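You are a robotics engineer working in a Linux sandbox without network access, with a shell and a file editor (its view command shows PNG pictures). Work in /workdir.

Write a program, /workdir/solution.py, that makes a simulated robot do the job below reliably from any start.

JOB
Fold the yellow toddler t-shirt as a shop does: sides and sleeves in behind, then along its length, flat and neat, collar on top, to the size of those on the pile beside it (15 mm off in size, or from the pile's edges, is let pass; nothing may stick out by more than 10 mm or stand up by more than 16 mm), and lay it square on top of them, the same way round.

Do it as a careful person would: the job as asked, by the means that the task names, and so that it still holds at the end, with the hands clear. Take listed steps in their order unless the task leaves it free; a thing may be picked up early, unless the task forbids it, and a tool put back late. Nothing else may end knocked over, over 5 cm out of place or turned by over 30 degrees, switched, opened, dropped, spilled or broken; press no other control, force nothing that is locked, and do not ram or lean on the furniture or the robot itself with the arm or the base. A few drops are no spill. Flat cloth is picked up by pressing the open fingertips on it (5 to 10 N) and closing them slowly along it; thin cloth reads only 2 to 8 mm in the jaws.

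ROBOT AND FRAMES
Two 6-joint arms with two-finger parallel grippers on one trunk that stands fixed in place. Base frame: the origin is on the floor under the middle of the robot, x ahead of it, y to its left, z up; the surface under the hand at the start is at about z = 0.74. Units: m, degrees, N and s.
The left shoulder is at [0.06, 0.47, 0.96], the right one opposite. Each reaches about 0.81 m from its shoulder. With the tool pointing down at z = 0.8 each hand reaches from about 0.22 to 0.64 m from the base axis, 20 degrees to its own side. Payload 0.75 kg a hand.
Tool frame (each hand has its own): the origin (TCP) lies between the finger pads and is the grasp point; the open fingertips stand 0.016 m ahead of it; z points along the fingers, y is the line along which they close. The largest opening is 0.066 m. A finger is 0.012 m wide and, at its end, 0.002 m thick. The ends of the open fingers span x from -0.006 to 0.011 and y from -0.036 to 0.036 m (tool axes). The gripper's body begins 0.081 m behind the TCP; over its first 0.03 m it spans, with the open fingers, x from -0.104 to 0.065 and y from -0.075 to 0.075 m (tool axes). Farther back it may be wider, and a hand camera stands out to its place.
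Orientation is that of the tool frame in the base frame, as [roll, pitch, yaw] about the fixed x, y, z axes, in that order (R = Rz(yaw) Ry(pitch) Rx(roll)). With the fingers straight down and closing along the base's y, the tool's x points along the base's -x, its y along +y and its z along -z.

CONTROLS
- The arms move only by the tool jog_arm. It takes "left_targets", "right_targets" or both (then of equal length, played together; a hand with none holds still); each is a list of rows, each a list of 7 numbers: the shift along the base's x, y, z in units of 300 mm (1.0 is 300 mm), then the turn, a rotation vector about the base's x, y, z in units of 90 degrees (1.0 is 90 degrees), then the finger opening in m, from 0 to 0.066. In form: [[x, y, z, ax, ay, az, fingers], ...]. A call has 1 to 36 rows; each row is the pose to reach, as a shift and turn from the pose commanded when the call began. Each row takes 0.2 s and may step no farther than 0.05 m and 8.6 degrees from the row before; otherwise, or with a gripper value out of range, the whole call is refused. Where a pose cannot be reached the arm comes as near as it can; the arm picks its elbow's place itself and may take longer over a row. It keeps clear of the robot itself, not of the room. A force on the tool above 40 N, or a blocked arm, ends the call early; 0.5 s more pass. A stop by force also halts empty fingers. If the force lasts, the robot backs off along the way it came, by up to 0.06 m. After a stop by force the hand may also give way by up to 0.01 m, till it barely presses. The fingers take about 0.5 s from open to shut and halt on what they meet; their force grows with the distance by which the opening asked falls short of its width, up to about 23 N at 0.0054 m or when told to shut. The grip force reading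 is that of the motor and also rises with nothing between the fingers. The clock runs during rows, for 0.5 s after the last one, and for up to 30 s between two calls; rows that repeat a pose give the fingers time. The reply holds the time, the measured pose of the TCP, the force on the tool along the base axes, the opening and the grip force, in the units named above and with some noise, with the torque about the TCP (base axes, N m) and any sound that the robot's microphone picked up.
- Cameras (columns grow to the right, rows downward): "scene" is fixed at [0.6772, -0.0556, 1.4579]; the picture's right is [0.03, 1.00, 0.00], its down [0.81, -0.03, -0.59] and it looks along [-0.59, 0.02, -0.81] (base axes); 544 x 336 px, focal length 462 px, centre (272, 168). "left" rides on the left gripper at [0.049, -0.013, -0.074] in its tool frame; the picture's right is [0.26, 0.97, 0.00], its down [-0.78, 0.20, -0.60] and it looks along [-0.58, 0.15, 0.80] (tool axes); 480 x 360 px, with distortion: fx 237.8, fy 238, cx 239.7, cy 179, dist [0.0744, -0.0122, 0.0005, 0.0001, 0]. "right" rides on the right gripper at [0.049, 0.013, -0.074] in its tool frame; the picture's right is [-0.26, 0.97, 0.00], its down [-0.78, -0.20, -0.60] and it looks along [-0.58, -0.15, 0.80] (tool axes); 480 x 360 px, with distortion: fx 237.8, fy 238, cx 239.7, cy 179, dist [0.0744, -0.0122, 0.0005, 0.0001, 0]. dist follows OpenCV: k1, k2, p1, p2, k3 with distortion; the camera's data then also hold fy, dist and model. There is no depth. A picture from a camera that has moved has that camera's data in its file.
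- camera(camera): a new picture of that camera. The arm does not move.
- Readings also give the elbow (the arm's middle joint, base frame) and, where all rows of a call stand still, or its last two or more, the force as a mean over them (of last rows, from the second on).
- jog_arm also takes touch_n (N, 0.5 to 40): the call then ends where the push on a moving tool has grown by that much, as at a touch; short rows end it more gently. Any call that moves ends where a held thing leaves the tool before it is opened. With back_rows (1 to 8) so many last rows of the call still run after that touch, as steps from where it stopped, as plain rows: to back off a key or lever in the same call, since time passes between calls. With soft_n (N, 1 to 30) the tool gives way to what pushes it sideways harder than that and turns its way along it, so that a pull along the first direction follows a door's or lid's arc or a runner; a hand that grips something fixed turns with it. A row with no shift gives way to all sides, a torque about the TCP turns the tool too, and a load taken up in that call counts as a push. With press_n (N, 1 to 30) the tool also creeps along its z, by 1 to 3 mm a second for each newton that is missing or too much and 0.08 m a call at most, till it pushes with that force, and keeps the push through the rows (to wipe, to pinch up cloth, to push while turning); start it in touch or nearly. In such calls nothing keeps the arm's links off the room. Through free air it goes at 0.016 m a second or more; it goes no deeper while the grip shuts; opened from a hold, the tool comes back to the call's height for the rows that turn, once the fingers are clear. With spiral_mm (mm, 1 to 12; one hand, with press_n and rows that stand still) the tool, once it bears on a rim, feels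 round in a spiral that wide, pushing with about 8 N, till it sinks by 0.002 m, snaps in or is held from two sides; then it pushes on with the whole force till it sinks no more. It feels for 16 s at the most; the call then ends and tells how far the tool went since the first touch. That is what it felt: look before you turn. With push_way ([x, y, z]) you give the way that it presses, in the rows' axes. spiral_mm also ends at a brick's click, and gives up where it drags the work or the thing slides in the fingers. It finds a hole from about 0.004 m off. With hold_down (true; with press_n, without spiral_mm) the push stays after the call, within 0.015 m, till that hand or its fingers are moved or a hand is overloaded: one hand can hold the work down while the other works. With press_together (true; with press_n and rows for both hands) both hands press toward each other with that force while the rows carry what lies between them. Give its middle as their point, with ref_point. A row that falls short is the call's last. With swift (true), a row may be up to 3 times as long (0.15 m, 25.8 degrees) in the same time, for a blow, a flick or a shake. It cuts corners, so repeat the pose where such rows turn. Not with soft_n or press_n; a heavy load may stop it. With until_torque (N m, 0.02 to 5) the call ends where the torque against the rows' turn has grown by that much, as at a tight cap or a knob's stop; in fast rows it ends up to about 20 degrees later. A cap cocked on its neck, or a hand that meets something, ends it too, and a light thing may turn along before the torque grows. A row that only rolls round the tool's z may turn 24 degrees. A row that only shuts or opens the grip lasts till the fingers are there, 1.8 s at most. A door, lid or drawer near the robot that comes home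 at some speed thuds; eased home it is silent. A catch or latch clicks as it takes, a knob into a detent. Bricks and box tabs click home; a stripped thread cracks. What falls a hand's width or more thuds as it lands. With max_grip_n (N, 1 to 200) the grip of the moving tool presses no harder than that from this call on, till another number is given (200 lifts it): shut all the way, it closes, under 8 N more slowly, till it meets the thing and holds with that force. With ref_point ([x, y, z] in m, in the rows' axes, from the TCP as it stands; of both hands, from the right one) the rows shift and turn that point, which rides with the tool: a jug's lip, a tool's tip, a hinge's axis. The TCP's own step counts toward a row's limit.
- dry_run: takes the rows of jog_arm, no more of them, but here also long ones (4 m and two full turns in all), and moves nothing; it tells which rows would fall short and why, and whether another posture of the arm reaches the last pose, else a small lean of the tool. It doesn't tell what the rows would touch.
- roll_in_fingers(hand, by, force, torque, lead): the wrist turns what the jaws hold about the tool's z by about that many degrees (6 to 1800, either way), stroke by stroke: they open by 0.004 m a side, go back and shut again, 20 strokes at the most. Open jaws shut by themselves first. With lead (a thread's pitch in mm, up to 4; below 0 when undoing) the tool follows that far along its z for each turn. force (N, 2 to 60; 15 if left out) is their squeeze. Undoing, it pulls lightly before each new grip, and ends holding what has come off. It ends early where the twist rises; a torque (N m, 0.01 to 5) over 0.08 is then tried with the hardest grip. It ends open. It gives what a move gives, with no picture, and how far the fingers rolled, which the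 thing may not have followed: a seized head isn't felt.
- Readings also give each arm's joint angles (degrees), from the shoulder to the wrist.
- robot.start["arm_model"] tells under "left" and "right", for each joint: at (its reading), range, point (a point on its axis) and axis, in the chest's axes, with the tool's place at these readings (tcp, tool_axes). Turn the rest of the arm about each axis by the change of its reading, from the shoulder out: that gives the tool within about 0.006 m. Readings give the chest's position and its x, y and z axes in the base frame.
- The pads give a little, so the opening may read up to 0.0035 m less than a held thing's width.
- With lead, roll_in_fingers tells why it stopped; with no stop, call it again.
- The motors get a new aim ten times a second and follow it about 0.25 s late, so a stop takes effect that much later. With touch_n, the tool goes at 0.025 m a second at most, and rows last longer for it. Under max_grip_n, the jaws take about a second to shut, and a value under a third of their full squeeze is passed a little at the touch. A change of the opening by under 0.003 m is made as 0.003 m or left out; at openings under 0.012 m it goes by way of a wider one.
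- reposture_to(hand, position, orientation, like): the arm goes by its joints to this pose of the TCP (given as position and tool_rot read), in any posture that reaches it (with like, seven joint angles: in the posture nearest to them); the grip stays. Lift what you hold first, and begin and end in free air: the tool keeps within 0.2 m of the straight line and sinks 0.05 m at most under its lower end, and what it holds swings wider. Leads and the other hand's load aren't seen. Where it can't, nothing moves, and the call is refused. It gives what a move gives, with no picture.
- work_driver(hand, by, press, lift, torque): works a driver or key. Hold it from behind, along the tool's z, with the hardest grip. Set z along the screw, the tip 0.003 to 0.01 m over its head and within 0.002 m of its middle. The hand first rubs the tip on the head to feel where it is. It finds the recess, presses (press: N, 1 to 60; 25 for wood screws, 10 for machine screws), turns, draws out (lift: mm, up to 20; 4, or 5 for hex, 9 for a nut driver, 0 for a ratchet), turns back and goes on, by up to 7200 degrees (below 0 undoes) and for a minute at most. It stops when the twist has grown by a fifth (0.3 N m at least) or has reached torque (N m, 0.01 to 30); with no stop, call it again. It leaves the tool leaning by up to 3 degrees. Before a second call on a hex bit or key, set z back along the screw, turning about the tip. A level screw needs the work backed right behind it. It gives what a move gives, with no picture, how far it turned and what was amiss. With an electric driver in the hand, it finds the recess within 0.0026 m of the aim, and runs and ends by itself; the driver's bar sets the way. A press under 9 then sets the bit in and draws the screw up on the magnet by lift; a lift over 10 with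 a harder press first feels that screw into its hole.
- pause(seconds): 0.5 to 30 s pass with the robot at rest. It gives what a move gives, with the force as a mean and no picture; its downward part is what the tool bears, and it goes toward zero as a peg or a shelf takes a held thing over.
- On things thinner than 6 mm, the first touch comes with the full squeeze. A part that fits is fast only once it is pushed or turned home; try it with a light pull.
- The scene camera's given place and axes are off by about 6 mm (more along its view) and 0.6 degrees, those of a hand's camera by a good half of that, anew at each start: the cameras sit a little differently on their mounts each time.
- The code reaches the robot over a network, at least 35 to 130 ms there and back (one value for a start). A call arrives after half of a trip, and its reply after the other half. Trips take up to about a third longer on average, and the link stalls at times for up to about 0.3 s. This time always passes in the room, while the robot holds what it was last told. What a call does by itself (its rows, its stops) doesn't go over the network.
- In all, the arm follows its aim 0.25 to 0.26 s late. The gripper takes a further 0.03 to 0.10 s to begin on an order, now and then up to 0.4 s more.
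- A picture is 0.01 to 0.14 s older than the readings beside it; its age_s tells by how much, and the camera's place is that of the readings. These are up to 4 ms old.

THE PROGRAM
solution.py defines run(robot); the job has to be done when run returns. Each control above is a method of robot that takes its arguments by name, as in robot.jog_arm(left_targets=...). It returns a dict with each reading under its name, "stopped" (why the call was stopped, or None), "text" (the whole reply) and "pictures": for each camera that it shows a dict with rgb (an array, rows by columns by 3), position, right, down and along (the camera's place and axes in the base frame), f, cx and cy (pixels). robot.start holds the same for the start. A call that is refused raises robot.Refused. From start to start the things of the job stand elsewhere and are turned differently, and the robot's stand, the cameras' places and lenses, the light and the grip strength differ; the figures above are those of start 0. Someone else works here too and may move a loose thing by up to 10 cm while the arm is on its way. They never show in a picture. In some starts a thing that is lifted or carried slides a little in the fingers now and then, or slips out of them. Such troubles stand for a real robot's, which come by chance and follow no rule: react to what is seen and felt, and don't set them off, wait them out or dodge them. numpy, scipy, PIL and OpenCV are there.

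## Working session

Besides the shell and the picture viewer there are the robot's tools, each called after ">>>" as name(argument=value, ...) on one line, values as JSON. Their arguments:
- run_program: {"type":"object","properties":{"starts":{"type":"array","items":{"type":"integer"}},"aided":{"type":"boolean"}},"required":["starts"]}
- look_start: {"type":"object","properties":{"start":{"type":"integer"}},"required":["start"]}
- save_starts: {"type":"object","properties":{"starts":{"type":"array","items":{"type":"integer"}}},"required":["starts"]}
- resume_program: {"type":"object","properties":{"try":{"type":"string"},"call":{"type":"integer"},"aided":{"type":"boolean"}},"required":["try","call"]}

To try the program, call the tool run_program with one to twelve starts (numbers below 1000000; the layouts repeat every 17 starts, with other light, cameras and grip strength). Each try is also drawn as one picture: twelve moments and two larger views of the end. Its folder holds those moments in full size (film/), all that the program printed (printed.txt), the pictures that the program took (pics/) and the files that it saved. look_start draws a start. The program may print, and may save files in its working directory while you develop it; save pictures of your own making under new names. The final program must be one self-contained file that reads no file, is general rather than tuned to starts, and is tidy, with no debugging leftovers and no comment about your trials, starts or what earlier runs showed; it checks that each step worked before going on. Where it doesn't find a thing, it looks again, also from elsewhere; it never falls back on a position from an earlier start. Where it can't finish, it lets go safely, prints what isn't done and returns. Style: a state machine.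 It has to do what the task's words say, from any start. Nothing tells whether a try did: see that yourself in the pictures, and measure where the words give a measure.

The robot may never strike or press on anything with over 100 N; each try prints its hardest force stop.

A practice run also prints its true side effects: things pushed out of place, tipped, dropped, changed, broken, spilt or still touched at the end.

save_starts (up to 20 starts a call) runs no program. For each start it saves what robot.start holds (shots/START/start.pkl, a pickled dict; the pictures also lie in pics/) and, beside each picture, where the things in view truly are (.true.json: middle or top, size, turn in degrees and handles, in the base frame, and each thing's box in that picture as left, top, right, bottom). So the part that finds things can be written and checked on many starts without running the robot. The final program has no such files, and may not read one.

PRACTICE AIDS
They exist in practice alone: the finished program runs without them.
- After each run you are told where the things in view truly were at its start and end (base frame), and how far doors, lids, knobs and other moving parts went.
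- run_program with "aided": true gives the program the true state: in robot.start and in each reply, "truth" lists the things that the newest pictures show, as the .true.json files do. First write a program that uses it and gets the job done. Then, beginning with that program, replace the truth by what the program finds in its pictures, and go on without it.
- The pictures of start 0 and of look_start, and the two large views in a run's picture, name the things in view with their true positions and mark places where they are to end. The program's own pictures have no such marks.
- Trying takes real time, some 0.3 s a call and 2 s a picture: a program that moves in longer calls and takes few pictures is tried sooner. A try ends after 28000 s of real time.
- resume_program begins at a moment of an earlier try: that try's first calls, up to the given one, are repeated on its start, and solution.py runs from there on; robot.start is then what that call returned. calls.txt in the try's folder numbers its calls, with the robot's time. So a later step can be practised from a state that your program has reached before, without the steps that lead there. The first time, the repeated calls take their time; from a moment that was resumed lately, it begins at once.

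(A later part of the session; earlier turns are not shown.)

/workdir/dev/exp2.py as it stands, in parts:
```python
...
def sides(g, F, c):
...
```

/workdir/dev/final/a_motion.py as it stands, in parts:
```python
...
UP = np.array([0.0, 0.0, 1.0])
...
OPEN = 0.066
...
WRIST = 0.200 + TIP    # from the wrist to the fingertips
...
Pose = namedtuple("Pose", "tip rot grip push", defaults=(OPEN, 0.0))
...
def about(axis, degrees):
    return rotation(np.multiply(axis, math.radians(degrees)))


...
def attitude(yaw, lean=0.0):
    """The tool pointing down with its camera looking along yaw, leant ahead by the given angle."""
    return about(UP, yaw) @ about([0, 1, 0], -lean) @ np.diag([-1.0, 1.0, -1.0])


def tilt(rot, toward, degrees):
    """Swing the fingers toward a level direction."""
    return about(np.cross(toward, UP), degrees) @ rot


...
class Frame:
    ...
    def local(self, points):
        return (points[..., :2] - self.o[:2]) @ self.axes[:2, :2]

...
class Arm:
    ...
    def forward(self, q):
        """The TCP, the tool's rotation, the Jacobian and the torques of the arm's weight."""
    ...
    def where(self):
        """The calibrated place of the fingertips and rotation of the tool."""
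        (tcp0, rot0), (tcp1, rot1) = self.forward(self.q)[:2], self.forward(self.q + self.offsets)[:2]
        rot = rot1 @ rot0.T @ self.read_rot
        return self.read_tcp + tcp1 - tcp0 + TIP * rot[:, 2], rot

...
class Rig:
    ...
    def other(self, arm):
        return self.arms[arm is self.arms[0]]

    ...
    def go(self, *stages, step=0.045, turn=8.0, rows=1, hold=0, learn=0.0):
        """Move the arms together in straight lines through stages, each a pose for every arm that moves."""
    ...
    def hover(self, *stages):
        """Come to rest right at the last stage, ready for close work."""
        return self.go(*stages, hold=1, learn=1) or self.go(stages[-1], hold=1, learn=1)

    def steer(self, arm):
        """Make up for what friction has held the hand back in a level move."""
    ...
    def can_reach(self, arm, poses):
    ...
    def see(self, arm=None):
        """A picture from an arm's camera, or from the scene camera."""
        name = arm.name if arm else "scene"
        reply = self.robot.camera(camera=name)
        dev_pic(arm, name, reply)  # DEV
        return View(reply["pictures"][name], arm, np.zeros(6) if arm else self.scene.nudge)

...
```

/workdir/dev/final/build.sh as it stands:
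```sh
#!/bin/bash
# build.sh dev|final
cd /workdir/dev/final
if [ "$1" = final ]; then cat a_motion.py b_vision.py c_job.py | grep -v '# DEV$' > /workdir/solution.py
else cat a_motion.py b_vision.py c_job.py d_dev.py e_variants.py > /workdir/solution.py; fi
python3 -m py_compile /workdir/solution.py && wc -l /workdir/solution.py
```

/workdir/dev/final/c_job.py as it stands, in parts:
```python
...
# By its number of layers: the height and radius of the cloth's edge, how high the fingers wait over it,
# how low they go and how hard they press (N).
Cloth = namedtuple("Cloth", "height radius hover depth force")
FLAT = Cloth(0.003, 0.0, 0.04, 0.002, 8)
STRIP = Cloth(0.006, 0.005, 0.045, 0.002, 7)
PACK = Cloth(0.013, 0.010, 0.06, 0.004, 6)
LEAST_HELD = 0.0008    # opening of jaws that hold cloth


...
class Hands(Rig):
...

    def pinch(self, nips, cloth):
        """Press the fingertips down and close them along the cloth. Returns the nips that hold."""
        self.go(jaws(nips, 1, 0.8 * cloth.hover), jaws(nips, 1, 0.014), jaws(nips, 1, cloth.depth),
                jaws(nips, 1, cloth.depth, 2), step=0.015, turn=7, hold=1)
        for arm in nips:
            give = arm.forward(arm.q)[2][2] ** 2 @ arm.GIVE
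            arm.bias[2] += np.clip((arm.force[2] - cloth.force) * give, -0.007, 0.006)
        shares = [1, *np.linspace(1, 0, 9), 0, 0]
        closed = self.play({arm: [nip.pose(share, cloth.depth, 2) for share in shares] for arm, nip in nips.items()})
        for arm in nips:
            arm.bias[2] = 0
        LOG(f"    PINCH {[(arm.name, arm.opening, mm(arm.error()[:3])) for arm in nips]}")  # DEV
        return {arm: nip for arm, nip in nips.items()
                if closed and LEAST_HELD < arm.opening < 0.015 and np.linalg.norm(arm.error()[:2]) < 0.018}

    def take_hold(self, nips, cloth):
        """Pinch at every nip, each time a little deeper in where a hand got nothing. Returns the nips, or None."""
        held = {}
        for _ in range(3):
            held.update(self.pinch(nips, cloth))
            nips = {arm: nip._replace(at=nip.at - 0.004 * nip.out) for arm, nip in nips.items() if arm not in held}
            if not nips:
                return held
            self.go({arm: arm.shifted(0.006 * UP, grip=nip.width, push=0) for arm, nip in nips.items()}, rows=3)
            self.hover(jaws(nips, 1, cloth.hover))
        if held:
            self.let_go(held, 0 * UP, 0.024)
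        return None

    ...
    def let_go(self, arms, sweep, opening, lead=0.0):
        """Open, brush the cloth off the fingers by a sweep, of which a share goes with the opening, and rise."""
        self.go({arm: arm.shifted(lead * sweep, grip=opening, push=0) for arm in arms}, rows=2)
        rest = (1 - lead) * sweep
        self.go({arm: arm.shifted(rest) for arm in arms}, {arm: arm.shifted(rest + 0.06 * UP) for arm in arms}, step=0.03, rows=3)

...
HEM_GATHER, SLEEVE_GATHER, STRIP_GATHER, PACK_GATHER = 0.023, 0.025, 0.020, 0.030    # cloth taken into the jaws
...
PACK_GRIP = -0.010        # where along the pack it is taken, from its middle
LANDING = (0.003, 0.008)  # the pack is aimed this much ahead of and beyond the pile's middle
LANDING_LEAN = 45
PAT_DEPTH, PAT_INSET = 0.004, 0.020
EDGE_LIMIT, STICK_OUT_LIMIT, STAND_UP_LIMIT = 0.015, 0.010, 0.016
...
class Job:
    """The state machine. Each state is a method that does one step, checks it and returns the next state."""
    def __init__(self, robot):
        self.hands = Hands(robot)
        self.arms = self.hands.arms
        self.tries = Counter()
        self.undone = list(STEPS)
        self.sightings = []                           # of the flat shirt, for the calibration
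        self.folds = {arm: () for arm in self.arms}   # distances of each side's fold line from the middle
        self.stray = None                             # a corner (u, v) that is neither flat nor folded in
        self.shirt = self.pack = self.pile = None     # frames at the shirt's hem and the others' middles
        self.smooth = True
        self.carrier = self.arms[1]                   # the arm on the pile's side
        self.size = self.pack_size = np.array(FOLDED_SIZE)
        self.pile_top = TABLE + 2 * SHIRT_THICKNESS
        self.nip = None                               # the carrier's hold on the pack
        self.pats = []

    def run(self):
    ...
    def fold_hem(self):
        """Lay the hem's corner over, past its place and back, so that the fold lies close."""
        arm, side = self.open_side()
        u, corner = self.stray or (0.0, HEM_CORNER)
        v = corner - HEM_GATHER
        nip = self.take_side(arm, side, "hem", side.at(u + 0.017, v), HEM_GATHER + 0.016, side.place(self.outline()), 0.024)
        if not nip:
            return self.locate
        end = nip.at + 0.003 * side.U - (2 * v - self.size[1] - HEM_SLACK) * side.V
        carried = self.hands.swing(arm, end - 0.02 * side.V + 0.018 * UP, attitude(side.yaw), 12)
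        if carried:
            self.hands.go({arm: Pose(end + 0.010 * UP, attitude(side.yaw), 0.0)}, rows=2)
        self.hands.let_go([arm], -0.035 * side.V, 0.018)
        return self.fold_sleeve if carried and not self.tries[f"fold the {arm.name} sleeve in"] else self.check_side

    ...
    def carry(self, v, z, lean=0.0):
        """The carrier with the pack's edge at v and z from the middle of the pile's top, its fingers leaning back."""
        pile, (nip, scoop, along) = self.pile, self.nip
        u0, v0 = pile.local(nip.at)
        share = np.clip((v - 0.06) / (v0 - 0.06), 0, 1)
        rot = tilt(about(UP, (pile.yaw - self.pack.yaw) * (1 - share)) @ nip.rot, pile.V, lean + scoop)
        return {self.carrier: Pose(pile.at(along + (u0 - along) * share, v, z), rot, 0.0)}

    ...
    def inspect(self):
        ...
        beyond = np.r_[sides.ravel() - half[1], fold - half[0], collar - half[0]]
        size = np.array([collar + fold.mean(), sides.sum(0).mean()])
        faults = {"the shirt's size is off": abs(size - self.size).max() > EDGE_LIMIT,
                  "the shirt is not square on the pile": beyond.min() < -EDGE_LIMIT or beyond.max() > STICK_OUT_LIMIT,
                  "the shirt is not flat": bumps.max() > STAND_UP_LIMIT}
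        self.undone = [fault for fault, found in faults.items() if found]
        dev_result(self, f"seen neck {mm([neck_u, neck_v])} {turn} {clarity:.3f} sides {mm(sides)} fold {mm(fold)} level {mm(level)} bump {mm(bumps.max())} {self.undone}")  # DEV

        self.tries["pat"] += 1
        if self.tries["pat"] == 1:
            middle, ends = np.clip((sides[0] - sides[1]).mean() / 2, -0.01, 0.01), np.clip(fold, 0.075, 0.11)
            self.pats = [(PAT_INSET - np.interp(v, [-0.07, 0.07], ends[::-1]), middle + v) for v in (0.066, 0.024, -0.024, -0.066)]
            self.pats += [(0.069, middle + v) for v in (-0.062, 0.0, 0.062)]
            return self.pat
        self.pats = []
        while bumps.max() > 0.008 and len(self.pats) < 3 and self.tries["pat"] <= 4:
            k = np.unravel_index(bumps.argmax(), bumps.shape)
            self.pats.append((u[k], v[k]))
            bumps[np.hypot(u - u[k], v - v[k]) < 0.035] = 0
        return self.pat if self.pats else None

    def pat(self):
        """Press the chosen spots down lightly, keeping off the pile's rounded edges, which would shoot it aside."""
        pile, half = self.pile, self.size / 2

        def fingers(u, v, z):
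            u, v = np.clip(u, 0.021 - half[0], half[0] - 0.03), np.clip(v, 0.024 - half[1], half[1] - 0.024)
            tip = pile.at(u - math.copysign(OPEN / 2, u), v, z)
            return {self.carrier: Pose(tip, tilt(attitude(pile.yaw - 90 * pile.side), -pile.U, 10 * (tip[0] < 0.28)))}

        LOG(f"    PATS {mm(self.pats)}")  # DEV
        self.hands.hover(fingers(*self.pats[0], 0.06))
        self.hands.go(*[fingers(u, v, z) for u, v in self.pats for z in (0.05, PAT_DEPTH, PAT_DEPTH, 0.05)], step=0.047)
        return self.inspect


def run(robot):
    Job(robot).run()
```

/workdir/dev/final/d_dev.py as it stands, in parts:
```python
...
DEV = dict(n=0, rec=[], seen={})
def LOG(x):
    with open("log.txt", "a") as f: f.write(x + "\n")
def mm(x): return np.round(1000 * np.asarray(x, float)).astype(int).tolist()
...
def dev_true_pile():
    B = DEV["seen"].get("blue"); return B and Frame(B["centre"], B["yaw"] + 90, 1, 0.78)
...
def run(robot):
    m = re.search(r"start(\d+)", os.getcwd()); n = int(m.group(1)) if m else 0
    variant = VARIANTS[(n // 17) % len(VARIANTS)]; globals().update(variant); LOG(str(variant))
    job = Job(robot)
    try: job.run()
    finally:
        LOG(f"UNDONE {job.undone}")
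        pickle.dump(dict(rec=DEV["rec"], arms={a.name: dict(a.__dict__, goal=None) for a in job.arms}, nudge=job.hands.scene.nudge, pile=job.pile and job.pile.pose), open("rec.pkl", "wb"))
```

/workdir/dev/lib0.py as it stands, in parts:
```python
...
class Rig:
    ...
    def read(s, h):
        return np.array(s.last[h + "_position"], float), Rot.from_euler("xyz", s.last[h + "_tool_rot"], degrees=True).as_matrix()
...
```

```bash
cd /workdir/dev/final; python3 - <<'E'
s=open('c_job.py').read()
def rep(a,b):
    global s
    assert s.count(a)==1,a
    s=s.replace(a,b)
rep("grip=opening, push=0) for arm in arms}, rows=2)","grip=opening, push=0) for arm in arms}, hold=1)")
rep('''# how low they go and how hard they press (N).
Cloth = namedtuple("Cloth", "height radius hover depth force")
FLAT = Cloth(0.003, 0.0, 0.04, 0.002, 8)
STRIP = Cloth(0.006, 0.005, 0.045, 0.002, 7)
PACK = Cloth(0.013, 0.010, 0.06, 0.004, 6)
LEAST_HELD = 0.0008    # opening of jaws that hold cloth
''','''# how low they go, how hard they press (N) and how thick it reads in the jaws when no layer is missing.
LEAST_HELD = 0.0008    # opening of jaws that hold any cloth
Cloth = namedtuple("Cloth", "height radius hover depth force held")
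FLAT = Cloth(0.003, 0.0, 0.04, 0.002, 8, LEAST_HELD)
STRIP = Cloth(0.006, 0.005, 0.045, 0.002, 7, LEAST_HELD)
PACK = Cloth(0.013, 0.010, 0.06, 0.004, 6, 0.004)
''')
rep('''    def pinch(self, nips, cloth):''','''    def pinch(self, nips, cloth, least):''')
rep("closed and LEAST_HELD < arm.opening < 0.015","closed and least < arm.opening < 0.015")
rep('''        for _ in range(3):
            held.update(self.pinch(nips, cloth))''','''        for least in (cloth.held, cloth.held, LEAST_HELD):
            held.update(self.pinch(nips, cloth, least))''')
rep("where a hand got nothing.","where a hand got too little.")
# hem failure after a carry
rep('''        if not nip:
            return self.locate
        end = nip.at''','''        if not nip:
            return self.check_side if arm in self.begun else self.locate
        self.begun.add(arm)
        end = nip.at''')
rep('''        self.stray = None                             # a corner''','''        self.begun = set()                            # the arms whose side is no longer flat
        self.stray = None                             # a corner''')
# pats
a=s.index("        self.tries[\"pat\"] += 1"); b=s.index("def run(robot):")
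s=s[:a]+'''        self.tries["pat"] += 1
        if self.tries["pat"] == 1:
            middle, ends = np.clip((sides[0] - sides[1]).mean() / 2, -0.01, 0.01), np.clip(fold, 0.075, 0.11)
            self.pats = [(PAT_INSET - np.interp(v, [-0.07, 0.07], ends[::-1]), middle + v) for v in (0.062, 0.021, -0.021, -0.062)]
            self.pats += [(u, middle + v) for u, v in ((-0.035, -0.055), (-0.035, 0.055), (0.01, 0.06), (0.055, 0.06), (0.055, -0.058), (0.01, -0.058))]
            return self.pat
        self.pats = []
        while bumps.max() > 0.008 and len(self.pats) < 3 and self.tries["pat"] <= 4:
            k = np.unravel_index(bumps.argmax(), bumps.shape)
            self.pats.append((u[k], v[k]))
            bumps[np.hypot(u - u[k], v - v[k]) < 0.035] = 0
        return self.pat if self.pats else None

    def pat(self):
        """Press the chosen spots down lightly, keeping off the pile's rounded edges, which would shoot it aside."""
        pile, half = self.pile, self.size / 2

        def fingers(u, v, z, push):
            tip = pile.at(np.clip(u, 0.021 - half[0], half[0] - 0.03), np.clip(v, 0.026 - half[1], half[1] - 0.026), z)
            rot = tilt(attitude(pile.yaw - 90 * pile.side), -pile.U, np.clip(260 * (0.31 - tip[0]), 0, 30))
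            return {self.carrier: Pose(tip, rot, 0.0, push)}

        LOG(f"    PATS {mm(self.pats)}")  # DEV
        self.hands.hover(fingers(*self.pats[0], 0.065, 0))
        stroke = [(0.05, 0), (0.04, 0), (PAT_DEPTH, 2), (PAT_DEPTH, 2), (0.045, 0)]
        self.hands.go(*[fingers(*spot, *step) for spot in self.pats for step in stroke], step=0.047)
        return self.inspect


'''+s[b:]
rep("PAT_DEPTH, PAT_INSET = 0.004, 0.020","PAT_DEPTH, PAT_INSET = 0.006, 0.020")
open('c_job.py','w').write(s)
s=open('d_dev.py').read()
s=s.replace("job = Job(robot)","job = Exp(robot)")
open('d_dev.py','w').write(s)
E
cat > e_variants.py <<'E'
RESERVE, TESTS = 0.0, []
class Exp(Job):
    def truth(self, tag):
        T, P = DEV["seen"].get("yellow"), dev_true_pile()
        if not (T and P): return None
        loc = lambda q: (np.array(q) - P.o) @ P.axes
        box = np.array(sorted([loc(q) for q in T["corners"]], key=lambda p: (p[0] > 0, p[1])))
        LOG(f"    T {tag} top {mm(T['top_z'] - .78)} c {mm(loc(T['centre']))} neck {mm(loc(T['neck']))} hem {mm([loc(q)[:2] for q in T['own_corners'][:2]])} box {mm(box)} pile {P.o[:2]} {P.yaw}")
        return loc(T["centre"]), loc(T["neck"]), box
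    def watch(self, reach):
        arm = self.hands.other(self.carrier); d = self.pile.o - arm.shoulder; yaw = math.degrees(math.atan2(d[1], d[0]))
        rot = attitude(yaw, 70) @ about(UP, -150 * arm.side)
        return {arm: Pose(arm.shoulder + about(UP, yaw) @ [reach, 0, 0.178] + WRIST * rot[:, 2], rot)}
    def seek_pile(self):
        state = super().seek_pile(); self.hands.go(self.watch(0.33)); return state
    def turn_over(self):
        hands, arm = self.hands, self.carrier; other = hands.other(arm); hands.see(other)
        end = -self.pack.local(self.nip[0].at)[1] - LANDING[1] + RESERVE
        for lean in LANDING_LEAN * np.array([1, 0.7, 0.4, 0]):
            way = [(0.10, 0.10, 0), (0.035 + RESERVE, 0.125, 0), (-0.02 + RESERVE, 0.11, lean / 3), (end + 0.022, 0.07, 0.7 * lean), (end + 0.008, 0.03, lean)]
            if hands.can_reach(arm, [self.carry(*place)[arm] for place in way + [(end - 0.05 - RESERVE, 0.03, lean)]]):
                break
        hands.go(*[self.carry(*place) for place in way[:2]], step=0.018, turn=7, learn=0.6)
        hands.see(other); self.truth("hanging")
        hands.go(*[self.carry(*place) for place in way[2:]], step=0.018, turn=7, hold=1, learn=0.6)
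        hands.go(self.watch(0.547)); hands.see(arm); v, du = end + 0.008, 0.0
        def at(v, z):
            pose = self.carry(v, z, lean)[arm]; return {arm: pose._replace(tip=pose.tip + du * self.pile.U)}
        for k in range(3):
            hands.see(other); t = self.truth(f"held v {mm(v)} du {mm(du)} lean {lean} o {arm.opening}")
            if t is None or not RESERVE or k == 2: break
            dv = np.clip(0.004 - t[0][1], -0.03, 0); step = np.clip(-(t[1][1] - t[0][1] - 0.002) * 1.1, -0.02, 0.02)
            if dv > -0.003 and abs(step) < 0.004: break
            v += dv; du = np.clip(du + step, -0.025, 0.025)
            hands.go(at(v, 0.03), step=0.008, rows=2, hold=1); hands.steer(arm)
        hands.go(at(v - (0.002 if RESERVE else 0.008), 0.02), rows=2, hold=1)
        hands.let_go([arm], -0.05 * self.pile.V + 0.008 * UP, 0.02, lead=0.08)
        hands.see(other); self.truth("released"); hands.go(self.watch(0.33))
        return self.inspect
    def inspect(self):
        state = super().inspect(); self.truth("inspected")
        return state if self.tries["pat"] < 2 else self.tests
    def tests(self):
        hands, arm, pile = self.hands, self.carrier, self.pile
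        for test in TESTS:
            if test[0] == "drag":
                _, u, v, axis, force, du, dv, turn = test
                def at(share, z, push=0): return {arm: Pose(pile.at(u + share * du, v + share * dv, z), attitude(pile.yaw - 90 * (axis != "V") + share * turn), 0.0 if axis == "S" else OPEN, push)}
                hands.hover(at(0, 0.055))
                hands.go(at(0, 0.025), at(0, 0.007, force), step=0.02, hold=2)
                give = arm.forward(arm.q)[2][2] ** 2 @ arm.GIVE; f0 = arm.force[2]
                fix = np.clip(0.7 * (arm.force[2] - force) * give, -0.006, 0.004); arm.bias[2] += fix
                a = arm.where()[0]
                hands.go(at(0, 0.007, force), at(1, 0.007, force), step=0.006, turn=3, hold=1); hands.steer(arm)
                b, f1 = arm.where()[0], arm.force[2]; arm.bias[2] -= fix
                hands.go(at(1, 0.015), at(1, 0.06), step=0.025); hands.see(arm)
                t = self.truth(f"{test} F {f0} {f1} z {mm(b[2] - .78)} moved {mm(pile.local(b) - pile.local(a))}")
            else:
                _, sign, depth, z = test; t = self.truth("before push")
                if t is None: continue
                edge = np.mean(t[2][[1, 3] if sign > 0 else [0, 2], 1])
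                def at(d, z): return {arm: Pose(pile.at(-0.01, edge + sign * d, z), attitude(pile.yaw - 90))}
                hands.hover(at(0.022, 0.05)); hands.go(at(0.022, z), at(0.022, z), at(-depth, z), step=0.012, hold=1); hands.steer(arm)
                hands.go(at(0.01, z), at(0.01, 0.07), step=0.03); hands.see(arm); self.truth(f"{test}")
        state = Job.inspect(self); self.truth("end")
        return None
def series(f, k):
    a, b = ("U", "V") if k % 2 else ("V", "U")
    return [("drag", 0.025, 0, a, f[0], 0, -0.015, 0), ("drag", -0.015, 0, b, f[1], 0.015, 0, 0), ("drag", -0.015, 0, a, f[2], 0, 0.015, 0),
            ("drag", -0.015, 0, "S" if k % 3 == 0 else b, f[0], -0.015, 0, 0), ("drag", -0.015, 0, "V", f[1], 0, 0, -10),
            ("push", 1, 0.015, 0.004), ("push", -1, 0.015, 0.004)]
FORCES = [(3, 7, 12), (7, 12, 3), (12, 3, 7)]
VARIANTS = [dict(RESERVE=0.02 * (k % 2), PACK_GRIP=(-0.002, 0.006, -0.002)[k // 4], PACK_GATHER=(0.030, 0.035)[k // 2 % 2], PAT_DEPTH=(0.005, 0.008)[k // 6],
                 SHEAR=0.009, TESTS=series(FORCES[k % 3], k // 2)) for k in range(12)]
E
./build.sh dev; cd /tmp; for s in 1632 1657; do timeout 500 python3 /workdir/dev/mock2.py $s 2>&1 | tail -3; grep -c "IK miss" /tmp/mock/start$s/log.txt;  grep "IK miss\|Trace\|Error" /tmp/mock/start$s/log.txt | head -5; done; grep -n "truth" /workdir/dev/mock2.py | head
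```

```text
1418 /workdir/solution.py
The shirt lies folded on the pile.
done, sim time 251.8 unused []
11
   IK miss left 0.0119 [ 68.  -1. 115. 175.   4. -28.]
   IK miss left 0.0066 [ 68.   7. 105. 175.   2. -27.]
   IK miss left 0.0171 [ 68.  23.  82. 175.  -5. -30.]
   IK miss left 0.0181 [ 68.  31.  67. 175. -11. -30.]
   IK miss left 0.0187 [ 68.  43.  48. 175. -20. -30.]
The shirt lies folded on the pile.
done, sim time 252.6 unused []
11
   IK miss left 0.0122 [ 75.  -1. 115. 175.   4. -29.]
   IK miss left 0.0067 [ 75.   7. 105. 175.   2. -27.]
   IK miss left 0.0171 [ 75.  23.  82. 175.  -5. -30.]
   IK miss left 0.0181 [ 75.  32.  67. 175. -11. -30.]
   IK miss left 0.0187 [ 75.  43.  48. 175. -20. -30.]
```

```bash
cd /workdir/dev/final; ls -la; wc -l *.py; cat build.sh; cat a_motion.py
```

```text
total 96
drwxr-xr-x 2 agent agent  4096 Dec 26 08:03 .
drwxr-xr-x 3 agent agent  4096 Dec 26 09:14 ..
-rw-r--r-- 1 agent agent 13068 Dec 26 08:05 a_motion.py
-rw-r--r-- 1 agent agent 20405 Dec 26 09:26 b_vision.py
-rwxr-xr-x 1 agent agent   325 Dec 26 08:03 build.sh
-rw-r--r-- 1 agent agent 36624 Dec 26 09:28 c_job.py
-rw-r--r-- 1 agent agent  3493 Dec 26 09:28 d_dev.py
-rw-r--r-- 1 agent agent  5322 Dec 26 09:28 e_variants.py
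  291 a_motion.py
  369 b_vision.py
  631 c_job.py
   53 d_dev.py
   74 e_variants.py
 1418 total
#!/bin/bash
# build.sh dev|final
cd /workdir/dev/final
if [ "$1" = final ]; then cat a_motion.py b_vision.py c_job.py | grep -v '# DEV$' > /workdir/solution.py
else cat a_motion.py b_vision.py c_job.py d_dev.py e_variants.py > /workdir/solution.py; fi
python3 -m py_compile /workdir/solution.py && wc -l /workdir/solution.py
"""Fold a flat t-shirt as a shop does and lay it on the pile beside it.

The shirt lies face down. It is drawn to where both arms reach it, its sides and sleeves are folded in and
its hem is laid over the collar. The pack is then slid next to the pile, turned over onto it, which brings
the collar on top, and patted flat. Units are metres and, unless a name says otherwise, degrees.
"""
import copy
import math
from collections import Counter, namedtuple

import cv2
import numpy as np
import scipy.ndimage as ndi
from scipy.spatial.transform import Rotation

UP = np.array([0.0, 0.0, 1.0])
TABLE = 0.74
OPEN = 0.066
TIP = 0.016            # from the TCP to the fingertips
WRIST = 0.200 + TIP    # from the wrist to the fingertips
REACH = 0.591          # from the shoulder to the wrist

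# Where the fingertips are, how the tool is turned, its opening and its downward push in N.
Pose = namedtuple("Pose", "tip rot grip push", defaults=(OPEN, 0.0))


# ---------------------------------------------------------------- geometry

def unit(vector):
    return np.asarray(vector, float) / np.linalg.norm(vector)


def rotation(vector):
    return cv2.Rodrigues(np.asarray(vector, float))[0]


def rotation_vector(matrix):
    return Rotation.from_matrix(matrix).as_rotvec()


def about(axis, degrees):
    return rotation(np.multiply(axis, math.radians(degrees)))


def plane(radians):
    return rotation(UP * radians)[:2, :2]


def attitude(yaw, lean=0.0):
    """The tool pointing down with its camera looking along yaw, leant ahead by the given angle."""
    return about(UP, yaw) @ about([0, 1, 0], -lean) @ np.diag([-1.0, 1.0, -1.0])


def tilt(rot, toward, degrees):
    """Swing the fingers toward a level direction."""
    return about(np.cross(toward, UP), degrees) @ rot


def blend(a, b, share):
    tip, grip, push = (x + (y - x) * share for x, y in ((a.tip, b.tip), (a.grip, b.grip), (a.push, b.push)))
    return Pose(tip, rotation(rotation_vector(b.rot @ a.rot.T) * share) @ a.rot, grip, push)


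class Frame:
    """Level axes: u runs along the yaw, v to its left (side 1) or right (side -1), z upward."""

    def __init__(self, origin, yaw, side=1, z=TABLE):
        self.o, self.yaw, self.side = np.array([origin[0], origin[1], z]), yaw, side
        self.axes = about(UP, yaw) * [1, side, 1]
        self.U, self.V = self.axes[:, 0], self.axes[:, 1]
        self.pose = [origin[0], origin[1], math.radians(yaw)]

    @classmethod
    def fitted(cls, fit, side=1, z=TABLE):
        return cls(fit[:2], math.degrees(math.remainder(fit[2], math.tau)), side, z)

    def at(self, u, v, z=0.0):
        return self.o + self.axes @ [u, v, z]

    def local(self, points):
        return (points[..., :2] - self.o[:2]) @ self.axes[:2, :2]

    def place(self, polygon):
        return polygon @ plane(self.pose[2]).T + self.o[:2]

    def moved(self, u, v, turn=0.0):
        return Frame(self.at(u, v), self.yaw + self.side * turn, self.side, self.o[2])

    def facing(self, side):
        return Frame(self.o, self.yaw, side, self.o[2])


# ---------------------------------------------------------------- arms

class Arm:
    """Kinematics of one arm, with its calibration and what its soft joints lose on the way to a pose."""
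    JOINTS = [0, 1, 3, 4, 5, 6]
    SAG = np.radians([0, 0.14, 0.14, 0.6, 0.6, 0])               # per N m of weight
    FRICTION = np.radians([0.24, 0.63, 0.46, 0.12, 0.06, 0.31])
    GIVE = 1 / np.array([200, 250, 200, 65, 65, 16])             # rad per N m

    def __init__(self, name, start):
        self.name, self.side = name, 1 if name == "left" else -1
        model, chest = start["arm_model"][name], np.array(start["chest position"])
        self.q0 = np.radians(model["at"])[self.JOINTS]
        self.limits = np.radians(model["range"])[self.JOINTS]
        self.points = np.array(model["point"])[self.JOINTS] + chest
        self.axes = np.array([unit(axis) for axis in np.array(model["axis"])[self.JOINTS]])
        self.tcp0 = np.array(model["tcp"]) + chest
        self.rot0 = Rotation.from_matrix(np.array(model["tool_axes"]).T).as_matrix()
        self.shoulder = self.points[1]
        self.offsets, self.mount = np.zeros(6), np.zeros(6)
        self.take(start)
        self.resync(OPEN)
        place, axes = camera_pose(start["pictures"][name])
        self.camera = (self.read_rot.T @ (place - self.read_tcp), self.read_rot.T @ axes)

    def take(self, reply):
        self.q = np.radians(reply[self.name + "_joint angles"])[self.JOINTS]
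        self.read_tcp = np.array(reply[self.name + "_position"], float)
        self.read_rot = Rotation.from_euler("xyz", reply[self.name + "_tool_rot"], degrees=True).as_matrix()
        self.opening, self.force = reply[self.name + "_opening"], np.array(reply[self.name + "_ft_force"])

    def resync(self, grip):
        """Go on from where the arm stands."""
        self.stick, self.bias, self.q_goal = np.zeros(6), np.zeros(6), self.q.copy()
        self.sent = self.command(Pose(*self.where(), grip))

    def forward(self, q):
        """The TCP, the tool's rotation, the Jacobian and the torques of the arm's weight."""
        rot, shift, points, axes = np.eye(3), np.zeros(3), [], []
        for point, axis, angle in zip(self.points, self.axes, q - self.q0):
            points.append(rot @ point + shift)
            axes.append(rot @ axis)
            turn = rotation(axis * angle)
            rot, shift = rot @ turn, shift + rot @ (point - turn @ point)
        points, axes, tcp, rot = np.array(points), np.array(axes), rot @ self.tcp0 + shift, rot @ self.rot0
        torques = np.zeros(6)
        for middle, weight, n in (((points[1] + points[2]) / 2, 7.8, 2), ((points[2] + points[4]) / 2, 8.8, 4),
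                                  (points[4] + 0.09 * rot[:, 2], 7.8, 6)):
            lever = middle - points[:n]
            torques[:n] += weight * (lever[:, 0] * axes[:n, 1] - lever[:, 1] * axes[:n, 0])
        return tcp, rot, np.vstack([np.cross(axes, tcp - points).T, axes.T]), torques

    def inverse(self, tcp, rot, q):
        """Joint angles near q for a pose of the TCP, and by how much they miss it."""
        weights = np.array([1, 1, 1, 0.2, 0.2, 0.2])
        for _ in range(40):
            at, turned, jacobian, _ = self.forward(q)
            miss = weights * np.r_[tcp - at, cv2.Rodrigues(rot @ turned.T)[0].ravel()]
            if np.linalg.norm(miss) < 1e-4:
                break
            jacobian = jacobian * weights[:, None]
            step = jacobian.T @ np.linalg.solve(jacobian @ jacobian.T + 2e-5 * np.eye(6), miss)
            q = np.clip(q + step * 0.3 / max(0.3, np.abs(step).max()), *self.limits.T)
        return q, np.linalg.norm(miss)

    def where(self):
        """The calibrated place of the fingertips and rotation of the tool."""
        (tcp0, rot0), (tcp1, rot1) = self.forward(self.q)[:2], self.forward(self.q + self.offsets)[:2]
        rot = rot1 @ rot0.T @ self.read_rot
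        return self.read_tcp + tcp1 - tcp0 + TIP * rot[:, 2], rot

    def error(self):
        tip, rot = self.where()
        return np.r_[self.goal.tip - tip, rotation_vector(self.goal.rot @ rot.T)]

    def learn(self, share):
        """Take a share of the present error out of the commands to come."""
        error = self.error()
        self.bias += share * np.r_[error[:3] - np.cross(error[3:], TIP * self.goal.rot[:, 2]), error[3:]]

    def command(self, pose):
        """What to ask of the TCP so that the arm comes to rest at the pose."""
        last = self.q_goal + self.offsets
        q, self.miss = self.inverse(pose.tip - TIP * pose.rot[:, 2], pose.rot, last)
        if self.miss > 0.002: LOG(f"   IK miss {self.name} {self.miss:.4f} {np.degrees(q).round(0)}")  # DEV
        if self.miss > 0.002 and np.abs(q - last).max() > 0.6:
            q = last
        jacobian, torques = self.forward(q)[2:]
        q = q - self.offsets
        self.stick = np.clip(self.stick + 2 * (q - self.q_goal), -self.FRICTION, self.FRICTION)
        self.q_goal, self.goal = q, pose
        tcp, rot = self.forward(q - self.SAG * torques + self.stick - self.GIVE * jacobian[2] * pose.push)[:2]
        return tcp + self.bias[:3], rotation(self.bias[3:]) @ rot

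    def rows(self, path, longest=1.0):
        """The rows of one call along a path, no step longer than that many times the robot's limit."""
        (tcp0, rot0), rows = self.sent, []
        for pose in path:
            tcp, rot = self.command(pose)
            shift, turn = tcp - self.sent[0], rotation_vector(rot @ self.sent[1].T)
            share = 1 / max(1, np.linalg.norm(shift) / 0.049 / longest, np.linalg.norm(turn) / 0.148 / longest)
            tcp, rot = self.sent = self.sent[0] + share * shift, rotation(share * turn) @ self.sent[1]
            row = np.r_[(tcp - tcp0) / 0.3, rotation_vector(rot @ rot0.T) / (math.pi / 2), np.clip(pose.grip, 0, OPEN)]
            rows.append(row.tolist())
        return rows

    def within_reach(self, tip, rot, axis=None):
        """Lean the tool outward (about an axis, if given) till the wrist is in reach."""
        out = np.cross(tip - self.shoulder, UP)
        axis = unit(out) if axis is None else axis * np.sign(axis @ out)
        for lean in np.arange(0, 60, 0.5):
            leant = about(axis, lean) @ rot
            if np.linalg.norm(tip - WRIST * leant[:, 2] - self.shoulder) <= REACH:
                break
        return leant

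    def shifted(self, shift, **changes):
        return self.goal._replace(tip=self.goal.tip + shift, **changes)


class Rig:
    """Both arms and the cameras."""

    def __init__(self, robot):
        self.robot = robot
        self.arms = [Arm(name, robot.start) for name in ("left", "right")]
        self.scene = View(robot.start["pictures"]["scene"])

    def other(self, arm):
        return self.arms[arm is self.arms[0]]

    def play(self, paths, learn=0.0):
        """Run a path of poses for each given arm. False if the robot stopped or fell short."""
        count = max(len(path) for path in paths.values())
        size = math.ceil(count / math.ceil(count / 36))
        for k in range(0, count, size):
            reply = self.robot.jog_arm(**{arm.name + "_targets": arm.rows(path[k:k + size]) for arm, path in paths.items()})
            for arm in self.arms:
                arm.take(reply)
            dev_jog(self, paths, reply)  # DEV
            if reply["stopped"] or "out of reach" in reply["text"]:
                for arm in paths:
                    arm.resync(arm.goal.grip)
                return False
        for arm in paths:
            arm.learn(learn)
        return True

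    def go(self, *stages, step=0.045, turn=8.0, rows=1, hold=0, learn=0.0):
        """Move the arms together in straight lines through stages, each a pose for every arm that moves."""
        paths = {arm: [arm.goal] for arm in stages[0]}
        for stage in stages:
            starts, count = {arm: path[-1] for arm, path in paths.items()}, rows
            for arm, goal in stage.items():
                angle = np.degrees(np.linalg.norm(rotation_vector(goal.rot @ starts[arm].rot.T)))
                count = max(count, math.ceil(np.linalg.norm(goal.tip - starts[arm].tip) / step), math.ceil(angle / turn))
            for arm, goal in stage.items():
                paths[arm] += [blend(starts[arm], goal, (k + 1) / count) for k in range(count)]
        paths = {arm: [pose._replace(rot=arm.within_reach(pose.tip, pose.rot)) for pose in path[1:] + path[-1:] * hold]
                 for arm, path in paths.items()}
        return self.play(paths, learn)

    def hover(self, *stages):
        """Come to rest right at the last stage, ready for close work."""
        return self.go(*stages, hold=1, learn=1) or self.go(stages[-1], hold=1, learn=1)

    def steer(self, arm):
        """Make up for what friction has held the hand back in a level move."""
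        bias = arm.bias.copy()
        for _ in range(2):
            error = arm.error() * [1, 1, 0, 0, 0, 1]
            if np.linalg.norm(error[:2]) < 0.0025 and abs(error[5]) < math.radians(1.2):
                break
            arm.bias += error
            self.go({arm: arm.goal}, rows=2)
        arm.bias = bias

    def can_reach(self, arm, poses):
        ghost = copy.copy(arm)
        for pose in poses:
            ghost.command(pose)
            if ghost.miss > 0.002 or ghost.q_goal[4] < math.radians(12):
                return False
        reply = self.robot.dry_run(**{arm.name + "_targets": copy.copy(arm).rows(poses, longest=math.inf)})
        dev_dry(reply)  # DEV
        return "every row is in reach" in reply["text"]

    def see(self, arm=None):
        """A picture from an arm's camera, or from the scene camera."""
        name = arm.name if arm else "scene"
        reply = self.robot.camera(camera=name)
        dev_pic(arm, name, reply)  # DEV
        return View(reply["pictures"][name], arm, np.zeros(6) if arm else self.scene.nudge)

    def look(self, poses):
        self.go(poses)
        return [self.see(arm) for arm in poses]
```

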